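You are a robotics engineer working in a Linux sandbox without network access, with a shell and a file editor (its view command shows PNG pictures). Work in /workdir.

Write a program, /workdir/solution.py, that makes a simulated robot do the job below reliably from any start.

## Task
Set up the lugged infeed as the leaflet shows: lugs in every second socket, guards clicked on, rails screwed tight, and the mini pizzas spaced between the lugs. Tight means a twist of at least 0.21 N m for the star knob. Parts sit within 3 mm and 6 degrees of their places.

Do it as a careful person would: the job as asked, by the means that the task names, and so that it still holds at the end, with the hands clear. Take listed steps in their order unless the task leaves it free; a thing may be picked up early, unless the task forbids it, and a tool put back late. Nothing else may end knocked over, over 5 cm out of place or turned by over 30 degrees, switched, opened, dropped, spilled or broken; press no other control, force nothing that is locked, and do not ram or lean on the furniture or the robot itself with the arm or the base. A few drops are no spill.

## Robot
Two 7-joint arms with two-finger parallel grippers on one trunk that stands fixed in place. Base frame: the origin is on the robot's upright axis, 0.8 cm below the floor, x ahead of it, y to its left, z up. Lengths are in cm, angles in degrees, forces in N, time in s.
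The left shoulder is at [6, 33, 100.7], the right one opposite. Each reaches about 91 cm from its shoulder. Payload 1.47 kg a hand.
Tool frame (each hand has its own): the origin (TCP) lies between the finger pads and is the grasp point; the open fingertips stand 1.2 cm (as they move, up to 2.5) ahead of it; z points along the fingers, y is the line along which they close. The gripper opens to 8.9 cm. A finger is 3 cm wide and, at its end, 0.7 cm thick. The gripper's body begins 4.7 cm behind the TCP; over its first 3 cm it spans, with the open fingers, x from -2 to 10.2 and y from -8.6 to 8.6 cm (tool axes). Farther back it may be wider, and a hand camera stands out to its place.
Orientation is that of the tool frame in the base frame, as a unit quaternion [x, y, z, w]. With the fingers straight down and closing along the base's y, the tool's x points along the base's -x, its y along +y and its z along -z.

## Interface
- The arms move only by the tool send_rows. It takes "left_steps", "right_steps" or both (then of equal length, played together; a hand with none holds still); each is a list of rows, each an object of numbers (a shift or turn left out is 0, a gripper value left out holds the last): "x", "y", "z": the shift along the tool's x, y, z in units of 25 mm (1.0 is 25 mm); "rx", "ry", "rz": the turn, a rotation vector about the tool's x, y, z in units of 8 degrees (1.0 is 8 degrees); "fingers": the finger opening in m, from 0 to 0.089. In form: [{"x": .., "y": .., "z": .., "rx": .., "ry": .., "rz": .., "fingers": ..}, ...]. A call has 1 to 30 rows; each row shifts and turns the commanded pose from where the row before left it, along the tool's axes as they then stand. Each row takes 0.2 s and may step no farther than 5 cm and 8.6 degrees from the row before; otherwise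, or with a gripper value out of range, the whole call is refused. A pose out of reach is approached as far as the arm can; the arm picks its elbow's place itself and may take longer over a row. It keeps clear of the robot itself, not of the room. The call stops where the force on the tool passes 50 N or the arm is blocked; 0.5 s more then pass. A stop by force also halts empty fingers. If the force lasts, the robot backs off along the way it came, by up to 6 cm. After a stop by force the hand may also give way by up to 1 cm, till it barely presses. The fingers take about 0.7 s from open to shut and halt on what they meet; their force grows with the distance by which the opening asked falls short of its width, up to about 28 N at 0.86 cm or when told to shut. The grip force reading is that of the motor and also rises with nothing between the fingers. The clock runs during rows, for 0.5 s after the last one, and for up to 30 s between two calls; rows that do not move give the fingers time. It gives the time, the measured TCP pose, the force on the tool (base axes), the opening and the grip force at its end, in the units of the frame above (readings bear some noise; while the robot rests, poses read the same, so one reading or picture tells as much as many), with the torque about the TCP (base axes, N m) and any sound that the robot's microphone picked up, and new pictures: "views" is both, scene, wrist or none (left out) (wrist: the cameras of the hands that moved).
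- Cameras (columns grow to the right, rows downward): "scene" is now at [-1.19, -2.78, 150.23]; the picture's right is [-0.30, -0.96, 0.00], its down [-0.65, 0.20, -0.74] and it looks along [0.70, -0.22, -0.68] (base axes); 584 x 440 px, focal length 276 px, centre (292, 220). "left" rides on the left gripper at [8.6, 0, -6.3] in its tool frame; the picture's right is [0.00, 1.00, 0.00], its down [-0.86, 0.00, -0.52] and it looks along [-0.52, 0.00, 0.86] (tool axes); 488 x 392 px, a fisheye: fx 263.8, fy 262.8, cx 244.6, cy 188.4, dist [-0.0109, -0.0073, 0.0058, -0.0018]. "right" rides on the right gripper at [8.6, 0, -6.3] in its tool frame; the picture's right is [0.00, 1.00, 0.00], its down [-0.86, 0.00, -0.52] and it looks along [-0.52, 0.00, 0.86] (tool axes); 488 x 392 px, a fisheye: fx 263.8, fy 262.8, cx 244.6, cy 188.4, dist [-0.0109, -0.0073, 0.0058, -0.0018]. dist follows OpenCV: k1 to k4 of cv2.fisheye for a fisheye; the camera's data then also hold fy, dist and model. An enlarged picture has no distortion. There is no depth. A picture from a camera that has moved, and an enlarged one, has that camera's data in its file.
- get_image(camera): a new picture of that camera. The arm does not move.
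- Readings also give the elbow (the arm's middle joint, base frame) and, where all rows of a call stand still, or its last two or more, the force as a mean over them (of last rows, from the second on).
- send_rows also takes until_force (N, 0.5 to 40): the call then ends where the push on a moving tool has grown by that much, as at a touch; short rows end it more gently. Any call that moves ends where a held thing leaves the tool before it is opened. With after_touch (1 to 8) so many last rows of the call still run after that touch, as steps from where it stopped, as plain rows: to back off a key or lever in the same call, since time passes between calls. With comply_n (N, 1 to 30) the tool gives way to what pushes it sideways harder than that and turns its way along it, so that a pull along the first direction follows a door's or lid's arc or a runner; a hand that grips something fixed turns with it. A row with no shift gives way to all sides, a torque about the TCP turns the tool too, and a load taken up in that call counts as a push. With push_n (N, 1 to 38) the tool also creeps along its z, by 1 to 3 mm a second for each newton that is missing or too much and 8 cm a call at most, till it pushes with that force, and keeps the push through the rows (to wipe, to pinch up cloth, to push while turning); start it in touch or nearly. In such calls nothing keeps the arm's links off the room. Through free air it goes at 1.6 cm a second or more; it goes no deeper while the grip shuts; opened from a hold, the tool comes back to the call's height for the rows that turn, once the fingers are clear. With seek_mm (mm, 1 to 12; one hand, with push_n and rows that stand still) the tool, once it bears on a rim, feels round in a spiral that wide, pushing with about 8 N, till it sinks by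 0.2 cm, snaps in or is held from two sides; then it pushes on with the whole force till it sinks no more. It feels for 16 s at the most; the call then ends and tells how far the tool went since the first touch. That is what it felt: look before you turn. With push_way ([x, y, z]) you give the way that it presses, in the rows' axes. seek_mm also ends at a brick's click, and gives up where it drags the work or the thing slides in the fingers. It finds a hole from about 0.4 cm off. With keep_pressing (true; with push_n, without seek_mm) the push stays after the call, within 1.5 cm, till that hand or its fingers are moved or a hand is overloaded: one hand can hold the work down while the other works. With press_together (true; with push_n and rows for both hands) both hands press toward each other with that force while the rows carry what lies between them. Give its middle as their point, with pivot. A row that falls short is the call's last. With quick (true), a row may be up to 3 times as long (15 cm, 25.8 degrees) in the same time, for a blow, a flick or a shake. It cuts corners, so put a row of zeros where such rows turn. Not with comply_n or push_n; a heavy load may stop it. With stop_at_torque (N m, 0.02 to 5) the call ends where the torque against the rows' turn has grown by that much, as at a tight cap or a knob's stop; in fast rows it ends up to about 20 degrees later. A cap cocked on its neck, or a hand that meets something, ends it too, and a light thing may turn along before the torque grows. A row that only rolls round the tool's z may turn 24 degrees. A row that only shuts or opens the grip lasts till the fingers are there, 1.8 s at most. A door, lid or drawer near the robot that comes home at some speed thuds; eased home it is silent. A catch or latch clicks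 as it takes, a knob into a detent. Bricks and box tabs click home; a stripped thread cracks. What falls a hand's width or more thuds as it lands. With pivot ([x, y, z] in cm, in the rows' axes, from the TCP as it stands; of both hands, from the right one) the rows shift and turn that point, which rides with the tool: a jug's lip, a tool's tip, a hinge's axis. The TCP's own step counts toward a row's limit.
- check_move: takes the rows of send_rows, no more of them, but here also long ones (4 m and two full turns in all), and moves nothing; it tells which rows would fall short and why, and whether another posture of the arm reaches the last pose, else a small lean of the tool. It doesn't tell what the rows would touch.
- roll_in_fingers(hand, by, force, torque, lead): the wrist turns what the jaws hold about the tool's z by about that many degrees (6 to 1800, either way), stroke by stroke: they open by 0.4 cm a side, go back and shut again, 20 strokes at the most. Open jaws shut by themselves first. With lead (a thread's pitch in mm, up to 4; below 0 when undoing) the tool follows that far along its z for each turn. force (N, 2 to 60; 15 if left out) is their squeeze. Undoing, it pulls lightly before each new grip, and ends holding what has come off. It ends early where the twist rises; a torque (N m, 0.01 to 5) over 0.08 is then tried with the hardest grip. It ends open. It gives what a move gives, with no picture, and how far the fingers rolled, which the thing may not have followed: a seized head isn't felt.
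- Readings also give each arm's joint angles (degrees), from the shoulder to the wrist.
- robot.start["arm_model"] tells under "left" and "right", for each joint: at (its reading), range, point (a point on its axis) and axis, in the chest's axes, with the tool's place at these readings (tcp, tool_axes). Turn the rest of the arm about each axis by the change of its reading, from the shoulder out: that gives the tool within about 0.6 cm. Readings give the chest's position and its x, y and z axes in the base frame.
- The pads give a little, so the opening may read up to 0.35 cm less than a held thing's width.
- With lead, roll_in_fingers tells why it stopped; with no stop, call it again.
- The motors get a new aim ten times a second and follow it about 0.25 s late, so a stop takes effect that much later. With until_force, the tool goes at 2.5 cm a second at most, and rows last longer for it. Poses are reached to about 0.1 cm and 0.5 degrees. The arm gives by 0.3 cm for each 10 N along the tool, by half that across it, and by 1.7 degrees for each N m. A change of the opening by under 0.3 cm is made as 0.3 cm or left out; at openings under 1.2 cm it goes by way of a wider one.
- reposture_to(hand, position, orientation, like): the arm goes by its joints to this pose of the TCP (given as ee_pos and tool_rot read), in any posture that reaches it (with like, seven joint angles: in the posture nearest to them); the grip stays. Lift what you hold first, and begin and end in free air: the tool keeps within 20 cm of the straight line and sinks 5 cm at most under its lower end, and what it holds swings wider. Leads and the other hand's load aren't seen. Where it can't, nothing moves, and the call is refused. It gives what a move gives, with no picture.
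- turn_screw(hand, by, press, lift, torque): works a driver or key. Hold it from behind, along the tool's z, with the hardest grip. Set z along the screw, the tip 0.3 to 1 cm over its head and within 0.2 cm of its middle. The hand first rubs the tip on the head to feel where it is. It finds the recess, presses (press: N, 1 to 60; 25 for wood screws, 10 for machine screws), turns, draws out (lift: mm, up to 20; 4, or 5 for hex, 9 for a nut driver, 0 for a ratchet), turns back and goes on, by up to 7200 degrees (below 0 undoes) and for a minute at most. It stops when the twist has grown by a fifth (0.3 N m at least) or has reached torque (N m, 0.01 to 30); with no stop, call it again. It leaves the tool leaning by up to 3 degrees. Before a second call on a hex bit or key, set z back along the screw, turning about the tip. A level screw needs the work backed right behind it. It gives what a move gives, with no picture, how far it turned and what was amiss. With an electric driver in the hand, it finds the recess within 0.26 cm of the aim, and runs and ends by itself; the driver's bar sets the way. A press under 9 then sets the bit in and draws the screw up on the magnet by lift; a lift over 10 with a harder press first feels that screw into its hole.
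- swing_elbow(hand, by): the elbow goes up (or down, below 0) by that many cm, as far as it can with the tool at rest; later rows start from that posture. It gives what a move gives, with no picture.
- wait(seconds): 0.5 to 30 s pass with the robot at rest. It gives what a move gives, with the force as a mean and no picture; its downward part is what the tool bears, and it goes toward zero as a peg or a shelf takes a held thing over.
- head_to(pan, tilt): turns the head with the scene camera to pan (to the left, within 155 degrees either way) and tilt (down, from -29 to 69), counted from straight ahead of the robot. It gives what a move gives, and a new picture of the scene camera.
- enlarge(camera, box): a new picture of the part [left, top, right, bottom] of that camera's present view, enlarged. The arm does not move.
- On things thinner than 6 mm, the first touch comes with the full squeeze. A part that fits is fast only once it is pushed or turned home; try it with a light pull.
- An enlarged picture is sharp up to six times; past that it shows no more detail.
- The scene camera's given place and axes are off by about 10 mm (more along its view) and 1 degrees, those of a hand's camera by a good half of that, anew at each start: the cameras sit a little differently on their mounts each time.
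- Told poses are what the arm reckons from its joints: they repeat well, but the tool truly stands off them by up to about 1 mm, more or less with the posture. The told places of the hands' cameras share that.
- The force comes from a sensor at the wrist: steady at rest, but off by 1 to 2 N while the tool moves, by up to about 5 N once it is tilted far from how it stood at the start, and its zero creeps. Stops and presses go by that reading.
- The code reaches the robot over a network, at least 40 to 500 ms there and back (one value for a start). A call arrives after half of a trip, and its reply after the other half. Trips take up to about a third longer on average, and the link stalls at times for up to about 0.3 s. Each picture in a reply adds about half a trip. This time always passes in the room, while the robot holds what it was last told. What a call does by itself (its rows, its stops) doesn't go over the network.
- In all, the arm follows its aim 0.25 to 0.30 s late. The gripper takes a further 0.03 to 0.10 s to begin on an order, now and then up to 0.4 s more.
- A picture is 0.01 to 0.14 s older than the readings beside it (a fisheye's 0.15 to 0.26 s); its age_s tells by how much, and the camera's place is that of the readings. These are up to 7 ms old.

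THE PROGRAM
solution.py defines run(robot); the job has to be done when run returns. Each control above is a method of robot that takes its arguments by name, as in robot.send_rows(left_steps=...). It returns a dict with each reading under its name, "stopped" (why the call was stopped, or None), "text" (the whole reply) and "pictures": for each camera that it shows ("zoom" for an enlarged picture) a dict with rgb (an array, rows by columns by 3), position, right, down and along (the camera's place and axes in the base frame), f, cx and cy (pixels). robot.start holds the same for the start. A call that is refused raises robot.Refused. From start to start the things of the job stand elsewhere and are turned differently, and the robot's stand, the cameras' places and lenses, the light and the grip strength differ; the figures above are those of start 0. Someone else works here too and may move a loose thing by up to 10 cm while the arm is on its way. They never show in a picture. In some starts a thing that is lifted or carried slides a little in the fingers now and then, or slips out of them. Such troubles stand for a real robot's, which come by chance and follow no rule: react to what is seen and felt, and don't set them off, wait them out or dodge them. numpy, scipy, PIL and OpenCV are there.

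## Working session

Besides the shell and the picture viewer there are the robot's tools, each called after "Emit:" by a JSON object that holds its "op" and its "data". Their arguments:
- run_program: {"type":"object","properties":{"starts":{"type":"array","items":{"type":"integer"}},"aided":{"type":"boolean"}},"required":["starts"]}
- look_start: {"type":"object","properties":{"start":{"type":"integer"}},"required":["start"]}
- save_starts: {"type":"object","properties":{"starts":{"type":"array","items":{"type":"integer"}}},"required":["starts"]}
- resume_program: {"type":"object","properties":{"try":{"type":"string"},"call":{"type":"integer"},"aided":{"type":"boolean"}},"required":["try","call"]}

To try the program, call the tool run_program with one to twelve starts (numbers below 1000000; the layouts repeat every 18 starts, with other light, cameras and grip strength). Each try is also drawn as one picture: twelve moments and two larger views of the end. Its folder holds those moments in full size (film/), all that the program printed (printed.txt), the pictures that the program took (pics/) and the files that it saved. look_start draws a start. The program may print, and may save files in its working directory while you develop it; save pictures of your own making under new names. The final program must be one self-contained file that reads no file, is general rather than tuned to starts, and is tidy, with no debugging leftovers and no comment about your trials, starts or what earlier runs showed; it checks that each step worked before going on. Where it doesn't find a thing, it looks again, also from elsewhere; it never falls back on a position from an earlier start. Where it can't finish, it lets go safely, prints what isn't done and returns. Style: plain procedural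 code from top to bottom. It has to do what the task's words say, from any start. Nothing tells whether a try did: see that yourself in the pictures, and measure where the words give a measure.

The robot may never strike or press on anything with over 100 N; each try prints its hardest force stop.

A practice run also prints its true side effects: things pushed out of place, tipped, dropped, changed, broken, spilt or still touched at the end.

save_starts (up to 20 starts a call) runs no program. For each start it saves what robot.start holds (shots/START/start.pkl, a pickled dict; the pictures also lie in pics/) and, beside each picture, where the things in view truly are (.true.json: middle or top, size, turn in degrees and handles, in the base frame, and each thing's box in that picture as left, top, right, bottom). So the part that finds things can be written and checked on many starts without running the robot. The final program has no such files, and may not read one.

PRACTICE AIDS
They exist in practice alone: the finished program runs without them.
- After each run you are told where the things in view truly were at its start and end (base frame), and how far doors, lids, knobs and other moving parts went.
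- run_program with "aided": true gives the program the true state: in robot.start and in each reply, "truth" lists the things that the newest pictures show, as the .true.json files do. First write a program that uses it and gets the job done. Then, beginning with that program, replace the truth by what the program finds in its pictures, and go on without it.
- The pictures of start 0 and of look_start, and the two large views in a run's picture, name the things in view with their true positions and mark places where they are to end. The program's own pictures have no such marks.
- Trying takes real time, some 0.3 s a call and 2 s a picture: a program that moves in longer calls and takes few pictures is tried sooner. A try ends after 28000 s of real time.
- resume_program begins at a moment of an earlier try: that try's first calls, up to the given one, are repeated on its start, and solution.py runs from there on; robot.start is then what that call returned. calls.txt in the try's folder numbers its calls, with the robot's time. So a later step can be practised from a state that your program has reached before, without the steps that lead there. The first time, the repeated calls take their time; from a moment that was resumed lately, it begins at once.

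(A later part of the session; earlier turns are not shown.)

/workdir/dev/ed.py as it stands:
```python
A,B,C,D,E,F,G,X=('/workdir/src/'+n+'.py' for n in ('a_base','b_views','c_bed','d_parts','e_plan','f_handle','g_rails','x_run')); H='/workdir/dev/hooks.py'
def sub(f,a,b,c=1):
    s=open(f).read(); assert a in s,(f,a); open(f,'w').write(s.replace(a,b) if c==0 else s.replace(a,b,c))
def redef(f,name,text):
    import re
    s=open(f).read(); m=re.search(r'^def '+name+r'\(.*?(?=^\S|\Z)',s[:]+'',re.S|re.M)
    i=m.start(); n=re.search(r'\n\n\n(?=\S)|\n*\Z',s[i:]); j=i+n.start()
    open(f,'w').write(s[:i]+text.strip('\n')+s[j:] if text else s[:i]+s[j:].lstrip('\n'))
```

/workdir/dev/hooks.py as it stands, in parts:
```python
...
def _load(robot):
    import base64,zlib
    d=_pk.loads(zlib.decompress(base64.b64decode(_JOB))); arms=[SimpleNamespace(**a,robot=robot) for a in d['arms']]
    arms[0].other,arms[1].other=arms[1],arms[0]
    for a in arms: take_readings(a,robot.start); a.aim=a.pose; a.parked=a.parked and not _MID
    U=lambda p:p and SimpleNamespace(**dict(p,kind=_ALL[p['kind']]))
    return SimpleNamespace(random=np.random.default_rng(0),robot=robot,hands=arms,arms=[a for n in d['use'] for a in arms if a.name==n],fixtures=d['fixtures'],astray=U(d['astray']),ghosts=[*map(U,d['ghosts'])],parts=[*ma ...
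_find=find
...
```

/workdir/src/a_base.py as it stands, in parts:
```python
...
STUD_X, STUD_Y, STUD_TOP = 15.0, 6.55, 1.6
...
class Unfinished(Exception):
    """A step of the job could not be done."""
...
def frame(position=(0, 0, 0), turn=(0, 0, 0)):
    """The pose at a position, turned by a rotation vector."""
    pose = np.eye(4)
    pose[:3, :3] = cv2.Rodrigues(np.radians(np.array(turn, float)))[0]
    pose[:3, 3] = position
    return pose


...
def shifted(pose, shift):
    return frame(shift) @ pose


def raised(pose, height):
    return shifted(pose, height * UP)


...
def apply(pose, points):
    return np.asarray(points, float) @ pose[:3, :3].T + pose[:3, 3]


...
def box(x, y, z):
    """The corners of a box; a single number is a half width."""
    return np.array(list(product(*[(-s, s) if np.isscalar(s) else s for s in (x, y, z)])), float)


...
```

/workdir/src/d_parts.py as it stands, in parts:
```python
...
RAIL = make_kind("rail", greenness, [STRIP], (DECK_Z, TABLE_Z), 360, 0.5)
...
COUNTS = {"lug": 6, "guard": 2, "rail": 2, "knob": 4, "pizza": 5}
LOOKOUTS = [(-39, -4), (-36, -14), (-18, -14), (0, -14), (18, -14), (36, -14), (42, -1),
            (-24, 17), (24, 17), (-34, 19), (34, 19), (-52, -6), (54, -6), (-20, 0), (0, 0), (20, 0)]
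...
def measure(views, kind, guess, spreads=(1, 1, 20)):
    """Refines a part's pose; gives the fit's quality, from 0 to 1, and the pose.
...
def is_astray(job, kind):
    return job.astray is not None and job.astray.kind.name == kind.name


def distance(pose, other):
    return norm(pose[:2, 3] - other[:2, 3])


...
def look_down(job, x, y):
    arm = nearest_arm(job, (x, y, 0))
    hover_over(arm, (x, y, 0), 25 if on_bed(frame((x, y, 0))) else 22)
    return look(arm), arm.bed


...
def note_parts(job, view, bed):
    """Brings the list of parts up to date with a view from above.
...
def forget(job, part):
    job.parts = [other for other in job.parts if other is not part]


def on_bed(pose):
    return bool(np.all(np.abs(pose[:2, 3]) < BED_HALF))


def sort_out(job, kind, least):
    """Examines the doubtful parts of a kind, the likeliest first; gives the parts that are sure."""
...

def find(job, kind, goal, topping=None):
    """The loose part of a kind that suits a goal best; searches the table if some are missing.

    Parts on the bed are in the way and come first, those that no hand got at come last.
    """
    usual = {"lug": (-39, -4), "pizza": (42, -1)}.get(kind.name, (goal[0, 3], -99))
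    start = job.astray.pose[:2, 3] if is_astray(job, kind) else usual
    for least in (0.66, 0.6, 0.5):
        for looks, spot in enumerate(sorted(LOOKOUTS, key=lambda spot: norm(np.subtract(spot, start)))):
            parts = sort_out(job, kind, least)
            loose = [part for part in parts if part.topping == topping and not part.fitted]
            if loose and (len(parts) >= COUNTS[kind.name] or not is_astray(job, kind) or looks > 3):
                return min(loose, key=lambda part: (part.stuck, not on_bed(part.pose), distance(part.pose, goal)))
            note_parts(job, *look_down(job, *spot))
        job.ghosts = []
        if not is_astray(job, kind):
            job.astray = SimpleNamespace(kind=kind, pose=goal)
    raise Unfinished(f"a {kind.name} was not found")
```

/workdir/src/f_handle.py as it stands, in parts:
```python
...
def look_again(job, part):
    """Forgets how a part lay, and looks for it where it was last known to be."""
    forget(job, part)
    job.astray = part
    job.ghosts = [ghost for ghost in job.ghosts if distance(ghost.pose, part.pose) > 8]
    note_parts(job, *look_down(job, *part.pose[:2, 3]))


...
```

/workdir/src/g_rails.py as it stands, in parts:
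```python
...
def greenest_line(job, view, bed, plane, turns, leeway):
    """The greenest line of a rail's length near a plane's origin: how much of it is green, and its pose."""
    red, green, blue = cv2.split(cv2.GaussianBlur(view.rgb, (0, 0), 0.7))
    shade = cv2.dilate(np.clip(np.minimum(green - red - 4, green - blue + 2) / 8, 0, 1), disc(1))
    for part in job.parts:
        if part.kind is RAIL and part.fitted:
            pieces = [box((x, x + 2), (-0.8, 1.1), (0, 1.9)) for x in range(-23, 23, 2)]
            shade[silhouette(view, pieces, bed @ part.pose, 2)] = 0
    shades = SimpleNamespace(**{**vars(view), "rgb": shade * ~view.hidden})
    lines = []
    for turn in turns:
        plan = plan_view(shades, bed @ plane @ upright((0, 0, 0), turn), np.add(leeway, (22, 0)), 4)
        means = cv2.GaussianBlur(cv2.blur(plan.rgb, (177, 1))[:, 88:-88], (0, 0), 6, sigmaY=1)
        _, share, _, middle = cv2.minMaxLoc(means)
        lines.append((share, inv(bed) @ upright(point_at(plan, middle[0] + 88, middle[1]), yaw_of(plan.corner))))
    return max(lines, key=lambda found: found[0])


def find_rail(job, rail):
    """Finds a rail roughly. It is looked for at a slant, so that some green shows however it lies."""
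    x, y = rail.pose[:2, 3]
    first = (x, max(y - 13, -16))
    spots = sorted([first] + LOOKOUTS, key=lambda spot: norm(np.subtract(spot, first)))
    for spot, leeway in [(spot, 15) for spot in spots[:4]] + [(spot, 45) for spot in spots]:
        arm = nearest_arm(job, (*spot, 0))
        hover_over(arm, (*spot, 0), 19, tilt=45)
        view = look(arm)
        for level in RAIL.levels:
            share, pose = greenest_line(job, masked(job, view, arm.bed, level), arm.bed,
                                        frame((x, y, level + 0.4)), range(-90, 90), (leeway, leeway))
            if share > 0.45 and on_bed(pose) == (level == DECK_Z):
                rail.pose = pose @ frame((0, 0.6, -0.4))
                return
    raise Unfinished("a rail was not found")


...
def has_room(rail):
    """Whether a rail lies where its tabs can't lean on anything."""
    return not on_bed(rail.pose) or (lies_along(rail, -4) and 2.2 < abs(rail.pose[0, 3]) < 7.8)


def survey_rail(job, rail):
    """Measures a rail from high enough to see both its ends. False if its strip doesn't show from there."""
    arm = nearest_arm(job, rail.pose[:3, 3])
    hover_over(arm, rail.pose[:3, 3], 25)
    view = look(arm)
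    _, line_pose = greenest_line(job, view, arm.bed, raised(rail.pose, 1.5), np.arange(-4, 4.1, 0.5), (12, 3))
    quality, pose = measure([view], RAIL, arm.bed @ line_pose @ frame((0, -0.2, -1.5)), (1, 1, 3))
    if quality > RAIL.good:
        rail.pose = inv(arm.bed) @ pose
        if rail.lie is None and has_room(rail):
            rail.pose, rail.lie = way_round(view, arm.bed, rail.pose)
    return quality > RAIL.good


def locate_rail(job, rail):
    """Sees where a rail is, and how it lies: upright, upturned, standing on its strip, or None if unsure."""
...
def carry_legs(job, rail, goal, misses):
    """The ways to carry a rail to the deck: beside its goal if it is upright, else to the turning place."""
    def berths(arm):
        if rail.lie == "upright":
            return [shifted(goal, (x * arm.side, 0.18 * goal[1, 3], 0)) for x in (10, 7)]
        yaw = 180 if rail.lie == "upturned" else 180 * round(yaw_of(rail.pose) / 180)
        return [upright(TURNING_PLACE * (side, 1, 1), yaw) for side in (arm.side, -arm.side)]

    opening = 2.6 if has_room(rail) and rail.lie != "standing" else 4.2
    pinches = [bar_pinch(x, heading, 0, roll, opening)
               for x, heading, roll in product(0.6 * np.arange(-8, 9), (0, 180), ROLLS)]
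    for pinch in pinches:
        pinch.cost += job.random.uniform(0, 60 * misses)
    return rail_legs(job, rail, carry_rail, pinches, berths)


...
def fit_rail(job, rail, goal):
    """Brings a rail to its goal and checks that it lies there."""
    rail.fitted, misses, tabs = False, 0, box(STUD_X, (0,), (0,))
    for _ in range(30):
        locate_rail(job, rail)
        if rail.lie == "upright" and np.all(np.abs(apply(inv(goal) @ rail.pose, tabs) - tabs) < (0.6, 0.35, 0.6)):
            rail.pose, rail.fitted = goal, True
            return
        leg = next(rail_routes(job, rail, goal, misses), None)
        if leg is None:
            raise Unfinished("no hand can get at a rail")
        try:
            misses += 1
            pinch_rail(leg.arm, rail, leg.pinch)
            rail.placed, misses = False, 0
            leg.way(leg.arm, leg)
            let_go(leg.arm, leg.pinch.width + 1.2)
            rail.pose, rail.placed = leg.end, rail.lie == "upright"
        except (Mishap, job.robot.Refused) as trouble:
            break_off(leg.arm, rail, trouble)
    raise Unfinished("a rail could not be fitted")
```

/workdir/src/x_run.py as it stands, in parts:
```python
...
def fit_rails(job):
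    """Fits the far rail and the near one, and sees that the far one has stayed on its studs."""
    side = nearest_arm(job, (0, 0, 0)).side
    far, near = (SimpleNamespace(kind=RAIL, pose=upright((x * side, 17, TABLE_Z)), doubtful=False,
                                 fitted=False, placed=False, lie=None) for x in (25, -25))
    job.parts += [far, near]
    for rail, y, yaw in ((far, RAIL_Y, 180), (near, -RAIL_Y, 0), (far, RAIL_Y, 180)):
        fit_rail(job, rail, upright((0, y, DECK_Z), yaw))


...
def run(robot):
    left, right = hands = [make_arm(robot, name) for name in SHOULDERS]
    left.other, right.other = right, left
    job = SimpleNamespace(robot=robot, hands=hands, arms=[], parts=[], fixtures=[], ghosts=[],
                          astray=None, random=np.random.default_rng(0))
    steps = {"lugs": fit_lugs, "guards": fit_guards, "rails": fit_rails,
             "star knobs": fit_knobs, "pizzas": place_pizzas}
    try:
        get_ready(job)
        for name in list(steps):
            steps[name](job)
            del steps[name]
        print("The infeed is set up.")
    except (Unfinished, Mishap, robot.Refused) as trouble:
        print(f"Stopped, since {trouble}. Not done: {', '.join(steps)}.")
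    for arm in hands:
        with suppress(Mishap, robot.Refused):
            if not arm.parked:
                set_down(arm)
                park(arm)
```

```bash
cd /workdir && dev/L 040_start78 1030 2200 170 | grep "route\|> free\|any_grasp\|> slide\|> dislodge\|PRINT\|now knob[^?]*$\|STOP\|HEARD" | head -50; cat dev/t_vv.py | head -30
```

```text
1032 2145 STOP stopped in row 15 (right hand): the torque grew by the amount asked; the commanded pose is now the measured one
1096 2219 now knob(15.04,6.42,0.72 y128.8 t0.0)
1123 2300 route . knob#6(10.94,-11.09,-4.41 y-161.2 t0.5) (15.00,-6.55,0.72 y0.0 t0.0) 0 -> leg[right cinf grasp(0.00,0.00,2.86 y0.0 t180.0) end(-21.00,-14.00,-4.70 y0.0 
1149 2386 route . knob(-11.31,-10.13,-4.70 y124.3 t0.0) (15.00,-6.55,0.72 y0.0 t0.0) 0 -> leg[right c115 grasp(-0.52,0.30,3.81 y-30.0 t180.0) end(0.00,-6.55,0.30 y120.0 t
1159 2407 now knob(-11.22,-10.18,-4.70 y125.6 t0.0)
1174 2430 now knob(0.01,-6.57,0.30 y179.6 t0.0)
1222 2568 route . knob(0.01,-6.57,0.30 y179.6 t0.0) (15.00,-6.55,0.72 y0.0 t0.0) 0 -> leg[right c23 grasp(-0.10,0.17,4.07 y-60.0 t168.0) end(15.00,-6.55,0.72 y-120.0 t0.0
1227 2582 now knob(0.04,-6.55,0.30 y179.5 t0.0)
1291 2766 STOP stopped in row 30 (right hand): the torque grew by the amount asked; the commanded pose is now the measured one
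1362 2850 now knob(15.11,-6.48,0.72 y-138.9 t0.0)
1395 2930 route . knob#6(10.94,-11.09,-4.41 y-161.2 t0.5) (-15.00,6.55,0.72 y0.0 t0.0) 0 -> leg[right cinf grasp(0.00,0.00,2.86 y0.0 t180.0) end(-21.00,-14.00,-4.70 y0.0 
1407 2994 route . knob#6(10.94,-11.09,-4.41 y-161.2 t0.5) (-15.00,6.55,0.72 y0.0 t0.0) 0 -> leg[right cinf grasp(0.00,0.00,2.86 y0.0 t180.0) end(-21.00,-14.00,-4.70 y0.0 
1407 2994 > free . knob#6(10.94,-11.09,-4.41 y-161.2 t0.5) 1 
1407 2994 any_grasp . knob#6(10.94,-11.09,-4.41 y-161.2 t0.5) -> any[right c-57 grasp(0.19,0.33,2.41 y63.8 t178.9) w3.7] 
1407 2994 > dislodge . right knob#6(10.94,-11.09,-4.41 y-161.2 t0.5) grasp(0.19,0.33,2.41 y63.8 t178.9) 
1412 3013 now knob#6(10.86,-11.34,-4.41 y-161.3 t0.5)
1434 3055 now knob#6(20.09,-13.71,-4.39 y-161.0 t1.7)
1446 3093 now knob#6(20.06,-13.72,-4.37 y-161.0 t2.5)
1474 3189 route . knob#6(20.06,-13.72,-4.37 y-161.0 t2.5) (-15.00,6.55,0.72 y0.0 t0.0) 0 -> leg[right c103 grasp(-0.34,0.00,2.90 y180.0 t172.0) end(21.00,-14.00,-4.70 y0.
1479 3209 now knob#6(20.36,-13.54,-4.37 y-161.4 t2.5)
1491 3229 now knob#6(21.34,-13.99,-4.70 y-0.5 t0.0)
1504 3253 now knob#6(21.37,-14.00,-4.70 y179.8 t0.0)
1524 3324 route . knob#6(21.37,-14.00,-4.70 y179.8 t0.0) (-15.00,6.55,0.72 y0.0 t0.0) 0 -> leg[right c82 grasp(0.00,0.00,2.86 y180.0 t180.0) end(21.00,-14.00,-4.70 y0.0 t
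1529 3345 now knob#6(21.38,-14.04,-4.70 y178.5 t0.0)
1541 3366 now knob#6(21.08,-13.99,-4.70 y0.2 t0.0)
1554 3388 now knob#6(21.07,-13.99,-4.70 y60.1 t0.0)
1573 3458 route . knob#6(21.07,-13.99,-4.70 y60.1 t0.0) (-15.00,6.55,0.72 y0.0 t0.0) 0 -> leg[right c80 grasp(0.00,0.00,2.86 y0.0 t180.0) end(21.00,-14.00,-4.70 y0.0 t0.0
1578 3480 now knob#6(21.08,-14.01,-4.70 y60.2 t0.0)
1589 3496 now knob#6(21.13,-13.94,-4.70 y-1.4 t0.0)
1602 3517 now knob#6(21.10,-13.93,-4.70 y-119.4 t0.0)
1613 3557 route . knob#6(21.10,-13.93,-4.70 y-119.4 t0.0) (-15.00,6.55,0.72 y0.0 t0.0) 0 -> leg[right c80 grasp(0.00,0.00,2.86 y180.0 t180.0) end(21.00,-14.00,-4.70 y0.0 
1618 3579 now knob#6(21.07,-13.95,-4.70 y-118.7 t0.0)
1629 3598 now knob#6(21.04,-13.99,-4.70 y-0.9 t0.0)
1642 3620 now knob#6(21.02,-13.98,-4.70 y119.3 t0.0)
1651 3662 route . knob#6(21.02,-13.98,-4.70 y119.3 t0.0) (-15.00,6.55,0.72 y0.0 t0.0) 0 -> leg[right c84 grasp(0.00,0.00,2.86 y180.0 t180.0) end(21.00,-14.00,-4.70 y0.0 t
1656 3682 now knob#6(21.05,-14.05,-4.70 y119.2 t0.0)
1667 3704 now knob#6(21.22,-14.05,-4.70 y-0.3 t0.0)
1680 3726 now knob#6(21.18,-14.08,-4.70 y-59.9 t0.0)
1689 3765 route . knob#6(21.18,-14.08,-4.70 y-59.9 t0.0) (-15.00,6.55,0.72 y0.0 t0.0) 0 -> leg[right c84 grasp(0.00,0.00,2.86 y0.0 t180.0) end(21.00,-14.00,-4.70 y0.0 t0.
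1694 3790 now knob#6(21.19,-14.27,-4.70 y-60.6 t0.0)
1706 3808 now knob#6(20.79,-13.94,-4.70 y-1.0 t0.0)
1719 3831 now knob#6(20.80,-13.98,-4.70 y120.8 t0.0)
1728 3873 route . knob#6(20.80,-13.98,-4.70 y120.8 t0.0) (-15.00,6.55,0.72 y0.0 t0.0) 0 -> leg[right c84 grasp(0.00,0.00,2.86 y180.0 t180.0) end(21.00,-14.00,-4.70 y0.0 t
1733 3895 now knob#6(20.78,-14.06,-4.70 y120.4 t0.0)
1744 3916 now knob#6(21.12,-14.09,-4.70 y0.2 t0.0)
1757 3937 now knob#6(21.09,-14.06,-4.70 y120.4 t0.0)
1766 3978 route . knob#6(21.09,-14.06,-4.70 y120.4 t0.0) (-15.00,6.55,0.72 y0.0 t0.0) 0 -> leg[right c84 grasp(0.00,0.00,2.86 y180.0 t180.0) end(21.00,-14.00,-4.70 y0.0 t
1771 3999 now knob#6(21.11,-14.09,-4.70 y120.3 t0.0)
1783 4021 now knob#6(21.14,-13.94,-4.70 y0.3 t0.0)
1796 4044 now knob#6(21.10,-13.93,-4.70 y-119.7 t0.0)
# t_vv.py run:call,call run:call ...
exec(open('/workdir/dev/env.py').read())
ims=[]
for a in sys.argv[1:]:
    run,ns=a.split(':'); V=views(run)
    for n in map(int,ns.split(',')):
        k=min(V,key=lambda k:abs(k-n)); v=view_of(V[k]); im=np.clip(v.rgb,0,255).astype(np.uint8).copy()
        im=cv2.resize(im,(round(im.shape[1]*392/im.shape[0]),392)); cv2.putText(im,f'{run[-2:]}:{k}',(5,20),0,.7,(255,0,255),2); ims.append(im)
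W=max(i.shape[1] for i in ims); ims=[np.pad(i,((0,0),(0,W-i.shape[1]),(0,0))) for i in ims]
while len(ims)%3: ims.append(ims[0]*0)
cv2.imwrite('/workdir/dev/o.png',np.vstack([np.hstack(ims[i:i+3]) for i in range(0,len(ims),3)])[...,::-1])
```

```bash
cd /workdir && awk '$1>=1573 && $1<=1592' runs/040_start78/log.txt | grep -v "  parts \|true\|note_parts" | sed 's/  */ /g' | cut -c1-230 | tail -22; grep -h "> put .* knob#6" runs/0*/log.txt | wc -l; grep -l "> put .* knob#6" runs/0*/log.txt; grep -l "> put .* knob#5" runs/0*/log.txt; python3 dev/t_vv.py 040_start78:1578,1586,1589
```

```text
1573 3458 look_down . 0 -14 -> (.,(68.61,-7.35,78.32 y-85.8 t0.0)) 
1573 3458 route . knob#6(21.07,-13.99,-4.70 y60.1 t0.0) (-15.00,6.55,0.72 y0.0 t0.0) 0 -> leg[right c80 grasp(0.00,0.00,2.86 y0.0 t180.0) end(21.00,-14.00,-4.70 y0.0 t0.0) False ] 
1573 3458 > pick . right knob#6(21.07,-13.99,-4.70 y60.1 t0.0) grasp(0.00,0.00,2.86 y0.0 t180.0) 
1577 3480 go right (56.20,-29.39,80.48 y-25.7 t180.0) 4.28 -> None at(21.08,-13.98,2.06 y60.3 t179.8) F[ 0.39 -0.13 -0.3 ] T[0.03 0.09 0. ] w4.29 g0.1 J[ 4 20 0 120 0 40 30]
1578 3480 inspect . right knob#6(21.07,-13.99,-4.70 y60.1 t0.0) -> None 
1578 3480 q 0.84
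1578 3480 now knob#6(21.08,-14.01,-4.70 y60.2 t0.0)
1578 3480 go right (56.18,-29.40,80.48 y-25.6 t180.0) 4.28 -> None at(21.08,-13.98,2.06 y60.3 t179.8) F[ 0.39 -0.13 -0.3 ] T[0.03 0.09 0. ] w4.29 g0.1 J[ 4 20 0 120 0 40 30]
1580 3484 close_on right 3.08 0 -> None at(21.08,-13.96,-1.82 y60.3 t179.9) F[ 0.31 0.18 -0.1 ] T[-0.03 0.06 0. ] w3.08 g28.4 J[ 4 25 0 121 0 34 29]
1580 3484 pick -> (-0.04,0.00,2.88 y0.0 t179.9) 
1580 3484 > put . right knob#6(21.08,-14.01,-4.70 y60.2 t0.0) (-0.04,0.00,2.88 y0.0 t179.9) leg[right c80 grasp(0.00,0.00,2.86 y0.0 t180.0) end(21.00,-14.00,-4.70 y0.0 t0.0) False ] 
1583 3489 carried (21.00,-13.95,-1.71 y0.3 t0.1)
1586 3494 lower right (56.18,-29.37,76.50 y-85.8 t179.9) 3 0.40 -> 0.00 at(21.10,-13.89,-1.82 y0.3 t179.9) F[ 0.18 -0.31 -0.1 ] T[0.06 0.06 0. ] w3.08 g27.6 J[ 14 25 -10 121 8 34 84]
1588 3496 let_go right 4.28 -> None at(21.02,-14.03,2.16 y0.3 t179.9) F[ 0.4 -0.03 -0.3 ] T[-0. 0.08 0. ] w4.29 g0.2 J[ 15 20 -11 120 6 40 85]
1589 3496 inspect . right knob#6(21.00,-14.00,-4.70 y0.3 t0.0) -> None 
1589 3496 q 0.88
1589 3496 now knob#6(21.13,-13.94,-4.70 y-1.4 t0.0)
1592 3502 go right (50.07,-26.79,91.29 y4.2 t159.6) 8.90 -> None at(17.99,-19.85,12.93 y90.0 t159.5) F[ 0.1 1.3 -1.1] T[-0.15 0.05 0.03] w8.88 g0.0 J[ 10 -12 -2 147 -4 25 8]
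29
runs/025_start36/log.txt
runs/025_start41/log.txt
runs/025_start43/log.txt
runs/038_start72/log.txt
runs/038_start78/log.txt
runs/040_start78/log.txt
runs/025_start36/log.txt
runs/025_start41/log.txt
runs/025_start43/log.txt
runs/029_start47/log.txt
runs/029_start54/log.txt
runs/038_start72/log.txt
runs/038_start75/log.txt
runs/038_start78/log.txt
runs/040_start81/log.txt
runs/040_start83/log.txt
runs/040_start84/log.txt
```

View /workdir/dev/o.png

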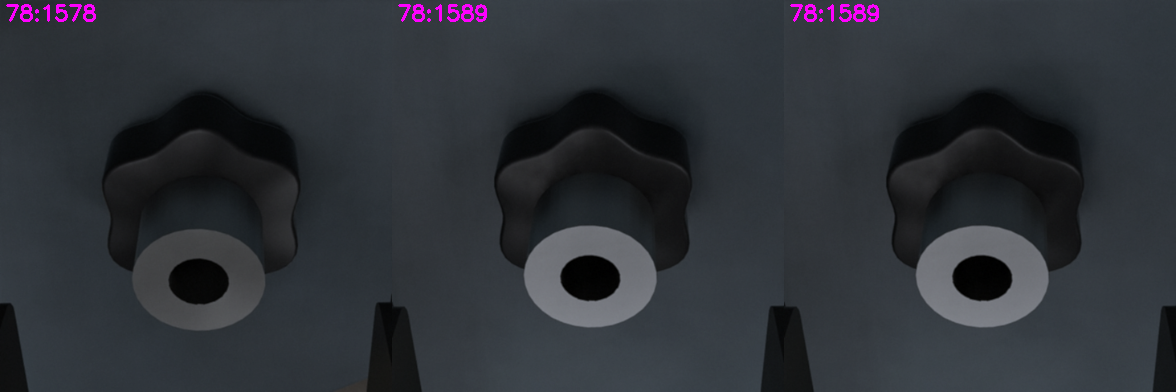

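```bash
cd /workdir && cat > /tmp/e.py <<'EOF'
exec(open('dev/ed.py').read())
redef(D,'find','''
def find(job, kind, goal, topping=None):
    """The loose part of a kind that suits a goal best; searches the table if some are missing.

    Parts on their way or on the bed come first, those that no hand got at come last.
    """
    def rank(part):
        return part.stuck, not part.placed, not on_bed(part.pose), distance(part.pose, goal)

    usual = {"lug": (-39, -4), "pizza": (42, -1)}.get(kind.name, (goal[0, 3], -99))
    start = job.astray.pose[:2, 3] if is_astray(job, kind) else usual
    for least in (0.66, 0.6, 0.5):
        for spot in sorted(LOOKOUTS, key=lambda spot: norm(np.subtract(spot, start))):
            parts = sort_out(job, kind, least)
            loose = [part for part in parts if part.topping == topping and not part.fitted]
            just_lost = is_astray(job, kind) and len(parts) < COUNTS[kind.name] and job.looks < 4
            if loose and not just_lost:
                return min(loose, key=rank)
            note_parts(job, *look_down(job, *spot))
            job.looks += 1
        job.ghosts = []
        if not is_astray(job, kind):
            job.astray = SimpleNamespace(kind=kind, pose=goal)
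    raise Unfinished(f"a {kind.name} was not found")
''')
sub(F,"    job.astray = part\n","    job.astray, job.looks = part, 0\n")
sub(X,"astray=None, random","astray=None, looks=0, random")
sub(H,"return SimpleNamespace(random=","return SimpleNamespace(looks=0,random=")
sub(G,'opening = 2.6 if has_room(rail) and rail.lie != "standing" else 4.2','opening = 2.6 if has_room(rail) else 4.2')
sub(G,"rail.pose = pose @ frame((0, 0.6, -0.4))","rail.pose = pose @ frame((0, 0.75, -0.4))")
sub(G,"""    quality, pose = measure([view], RAIL, arm.bed @ line_pose @ frame((0, -0.2, -1.5)), (1, 1, 3))
""","""    if distance(line_pose, rail.pose) > 8 and share > 0.45 and again:
        rail.pose = shifted(rail.pose, (line_pose - rail.pose)[:3, 3] * (1, 1, 0))
        return survey_rail(job, rail, again - 1)
    quality, pose = measure([view], RAIL, arm.bed @ line_pose @ frame((0, -0.2, -1.5)), (1, 1, 3))
""")
sub(G,"def survey_rail(job, rail):","def survey_rail(job, rail, again=2):")
sub(G,"    _, line_pose = greenest_line(job, view, arm.bed, raised(rail.pose, 1.5), np.arange(-4, 4.1, 0.5), (12, 3))",
"""    share, line_pose = greenest_line(job, view, arm.bed, raised(rail.pose, 1.5),
                                     np.arange(-4, 4.1, 0.5), (12, 3))""")
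sub(G,"""        if leg is None:
            raise Unfinished("no hand can get at a rail")
        try:
            misses += 1
""","""        misses += 1
        if leg is None and misses > 2:
            raise Unfinished("no hand can get at a rail")
        if leg is None:
            rail.placed = False
            continue
        try:
""")
EOF
python3 /tmp/e.py; dev/L 040_start73 406 422 200 | grep "green\|survey";  python3 dev/t_vv.py 040_start73:412,416,421
```

```text
 413 812 greenest_line . . (67.00,-5.89,79.38 y-90.7 t0.0) (7.63,6.63,0.70 y0.0 t0.0) range(-90, 90) (15,15) -> (0.58,(-6.95,10.69,0.70 y-8.0 t0.0)) 
 413 812 greenest_line . . (67.00,-5.89,79.38 y-90.7 t0.0) (7.63,6.63,-4.30 y0.0 t0.0) range(-90, 90) (15,15) -> (0.48,(-6.50,14.66,-4.30 y-7.0 t0.0)) 
 421 827 greenest_line . . (66.95,-5.80,79.41 y-90.6 t0.0) (-6.42,15.25,-3.20 y-7.0 t0.0) arr (12,3) -> (0.75,(-18.51,15.65,-3.20 y-9.0 t0.0)) 
 421 827 survey_rail . rail(-6.42,15.25,-4.70 y-7.0 t0.0) -> True 
```

View /workdir/dev/o.png

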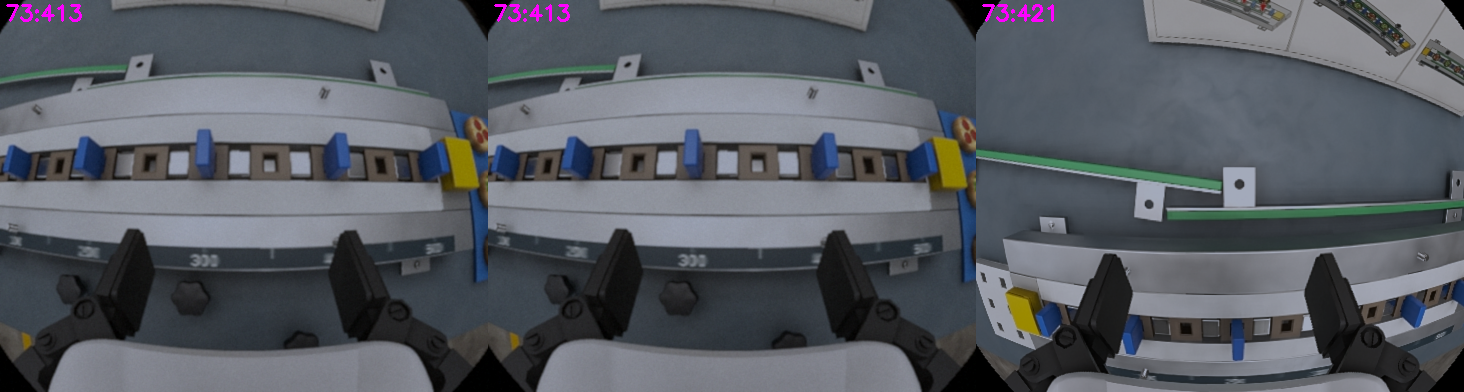

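```bash
cd /workdir && cat > /tmp/e.py <<'EOF'
exec(open('dev/ed.py').read())
sub(G,"if part.kind is RAIL and part.fitted:","if part.kind is RAIL:")
sub(G,"""    rail.fitted, misses, tabs = False, 0, box(STUD_X, (0,), (0,))
    for _ in range(30):
        locate_rail(job, rail)
        if rail.lie == "upright" and np.all(np.abs(apply(inv(goal) @ rail.pose, tabs) - tabs) < (0.6, 0.35, 0.6)):
            rail.pose, rail.fitted = goal, True
            return
""","""    forget(job, rail)
    misses, tabs = 0, box(STUD_X, (0,), (0,))
    for _ in range(30):
        locate_rail(job, rail)
        offsets = np.abs(apply(inv(goal) @ rail.pose, tabs) - tabs)
        if rail.lie == "upright" and np.all(offsets < (0.6, 0.35, 0.6)):
            rail.pose, rail.fitted = goal, True
            job.parts.append(rail)
            return
""")
sub(X,"    job.parts += [far, near]\n","")
EOF
python3 /tmp/e.py; cat src/[a-y]_*.py | awk 'length>100{print NR": "$0}' | wc -l; for f in src/[a-y]_*.py; do awk -v f=$(basename $f) 'length>100{print substr(f,1,1) FNR": "$0}' $f; done
```

```text
66
b85:     reply = arm.robot.enlarge(camera=arm.name, box=[int(v) for v in (*middle - half, *middle + half)])
b123:     """How far along each normal the plan's field falls most steeply, in cm; NaN where it hardly does."""
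b124:     steps = np.arange(-round(reach * plan.scale) - 1, round(reach * plan.scale) + 2, dtype=np.float32)
b135:     """Finds the changes for which the solids at place(changes) lie on the edges of the plans' fields.
b148:             traces.append((plan, points, normals / plan.scale, pixels + gaps[:, None] * plan.scale * normals))
b152:             misses = np.concatenate([((edges - project(plan, apply(moved, points), float)) * normals).sum(1)
d43:     slopes = np.dstack([cv2.Sobel(field, -1, *order, scale=plan.scale / 8) for order in ((1, 0), (0, 1))])
d68:     return SimpleNamespace(name=name, colour=colour, solids=solids, body=[*solids, *stem], levels=levels,
d96: LUG = make_kind("lug", blueness, [BLADE], (TRAY_Z + LUG_SEAT, LUG_SEAT, DECK_Z, TABLE_Z), 180, 0.25, stem=[PEG])
d106:           LYING_GUARD, toppled(GUARD, 4.0, 1.0, 90), toppled(LYING_GUARD, 5.0, 2.0, plain=GUARD.plain),
d111:             (-24, 17), (24, 17), (-34, 19), (34, 19), (-52, -6), (54, -6), (-20, 0), (0, 0), (20, 0)]
d125:     shades = colours_at(view, pose, rings(*[(r, bounds(kind)[1][2]) for r in (0.1, 0.3, 0.45, 0.7, 0.85)])
d138:     The spreads tell how far x, y and the turn may be off; three more also free the height and the tilt.
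d143:     plans = [plan_view(view, upright(middle, yaw_of(guess)), half, 12 if kind is RAIL else 24) for view in views]
d144:     plans = [plan for plan in plans if plan.hidden[silhouette(plan, kind.solids, guess)].mean() < 0.45]
d157:     shown = np.concatenate([plan.coloured[silhouette(plan, kind.solids, pose) & ~plan.hidden] for plan in plans])
d158:     return share * min(1, (1.5 if kind.flipped else 1.25) * shown.sum() / max(len(shown), 100)), pose
d219:         turns = {"lug": (0, square), "guard": (0, 90), "knob": (0, 20, 40), "pizza": (square,)}[kind.name]
d226:             yield SimpleNamespace(kind=kind, pose=inv(bed) @ pose, quality=quality, doubtful=doubtful,
d275:     older = [part for part in job.parts if not part.fitted and distance(part.pose, inv(bed) @ view.pose) > 5]
d305:     over_frame = (np.abs(x) < BED_HALF[0] - 0.5) & (np.abs(y) > 3) & (np.abs(y) < BED_HALF[1] - 0.25)
d310:     """A plan that tells, for each of twelve ways, how clearly a kind's field falls so near each pixel."""
d313:     plan.edges = cv2.dilate(np.float32(np.maximum(falling, 0) ** 3 * ~plan.hidden[..., None]), disc(1))
d319:     """How well the outline of solids lies on edges, at each shift of a pose; side 180 is a rising field."""
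d323:         pixels = np.clip(project(plan, apply(pose, points)).round().astype(int) - 45, 0, len(plan.edges) - 91)
d342:     leans = [(0, 0, 0)] + [lean(tilt, way + 2 * tilt) for tilt in (15, 30, 45) for way in range(0, 360, 60)]
d346:         scores = outline_scores(plans, kind.solids, guess, shifts) * hub_factor(plans, kind, guess, shifts)
d355:         quality *= is_possible(kind, inv(bed) @ pose) * (1 if side_up_suits(views[0], kind, pose) else 0.6)
d382:     if quality > least and not any(is_same(found, other) for other in job.parts if not other.doubtful):
e28:     pose = tool_pose((ahead, 0, tips + abs(slant)), 0, lean(pitch, 0)) @ frame((0, 0, -tip_ahead(width)))
e29:     return SimpleNamespace(pose=upright((0, 0, 0), heading) @ shifted(pose, nudge), width=width, opening=width + room)
e102:         efforts = np.array([effort(arm, pose @ grasp.pose) if grasp else np.inf for arm in job.arms])
e123:     return SimpleNamespace(cost=totals.min(), arm=job.arms[a], grasp=grasp_of(kind, HEADINGS[h], *STYLES[p]),
e149:     ends = [place @ upright((0, 0, 0), yaw) @ inv(kind.fall) for place in stopovers(job, part, kind.righted)
e184:         leg.cost += 25 + best_leg(job, part.kind, middle, goal, end).cost - 2 * min(middle.min(), 30)
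e191:     """An arm and a grasp, out of many random ones, with which both pads get a good piece of a part."""
e200:         if len(between) > 0.06 * len(points) and np.ptp(grazed) < np.ptp(between) + 0.6 and askew < 35:
e218:             room = min(clearance(columns, core + shift), (core + shift)[:, 1].min() - TABLE_EDGE - 2, 3.5)
f65:     columns = obstacles(job, part) + [(np.eye(4), np.add(BED_HALF, (4, 0)), 0, 1.5)] * (part.kind is LUG)
f94:         place = shifted(turned(tool, 0.4 * trial[2] * UP, tool[:3, 3]), arm.bed[:3, :2] @ trial[:2] * 0.13)
f173:             settle(arm, raised(tool, max(0, KNOB_TRAVEL - THREAD_PITCH * strokes * leg.stroke / 360)))
f182:         elif not twist(arm, axis, done - leg.stroke, 23.9 if (strokes + 1) * leg.stroke < 1700 else 8,
f197:     if to_screw and distance(part.pose, end) < 0.6 and not move(arm, raised(arm.aim, 1), 0.1, until_force=7):
f261:             if distance(arm.aim, arm.gripped_at) > 1 and move(arm, raised(arm.aim, 2.5), 0.3, until_force=10):
g12:     """The greenest line of a rail's length near a plane's origin: how much of it is green, and its pose."""
g25:         lines.append((share, inv(bed) @ upright(point_at(plan, middle[0] + 88, middle[1]), yaw_of(plan.corner))))
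g30:     """Finds a rail roughly. It is looked for at a slant, so that some green shows however it lies."""
g40:                                         frame((x, y, level + 0.4)), range(-90, 90), (leeway, leeway))
g50:         hole, steel = (np.median(colours_at(view, rail, rings((radius, height), middle=(x, y))).sum(1))
g59:     """A rail's pose and how it lies, told by its tabs. Lying flat on the steel deck, they hardly show."""
g65:     return max(product((strip, strip @ upright((0, 0.4, 0), 180)), ("upright", "upturned")), key=likelihood)
g78:     """Measures a rail from high enough to see both its ends. False if its strip doesn't show from there."""
g96:     """Sees where a rail is, and how it lies: upright, upturned, standing on its strip, or None if unsure."""
g109:     return SimpleNamespace(pose=pose @ frame((0, 0, (0.1 - lowest) / pose[2, 2])), middle=middle, roll=roll,
g110:                            width=1.4, opening=opening, cost=abs(roll) + 0.2 * abs(pitch) + 5 * abs(x))
g122:             clearance(obstacles(job, rail), apply(raised(tool, 0.3), gripper_points(opening))) > 0.3)
g129:     return ((arm, pinch) for arm, pinch in options if workable(job, rail, arm, pose @ pinch.pose, pinch.opening))
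g164:     for cost, place in sorted(((strain(place), place) for place in places), key=lambda pair: pair[0]):
g170:     """The ways to tip a rail toward the robot: from upside down onto its strip, or from there over."""
g176:         yield SimpleNamespace(arm=arm, pinch=pinch, way=tip_rail, end=shifted(rail.pose, (0, -0.8, 0)))
g180:     """The ways to carry a rail to the deck: beside its goal if it is upright, else to the turning place."""
g226:     edge, angles = apply(arm.bed, leg.end[:3, 3]), np.linspace(0, min(72, tilt_of(arm.aim) - 95), 16)
g231:     """Lifts the rail just over the lugs, turns it round there if need be, and lays it on the deck."""
x52:     """Whether a part that only lies in its place is still there; if not, it counts as loose again."""
x64:     """Sets a pizza between each two lugs, the toppings in turn, and looks them all over at the end."""
x68:         gaps = [k for k, goal in enumerate(goals) if not (pizzas[k] and still_at(job, pizzas[k], goal))]
```

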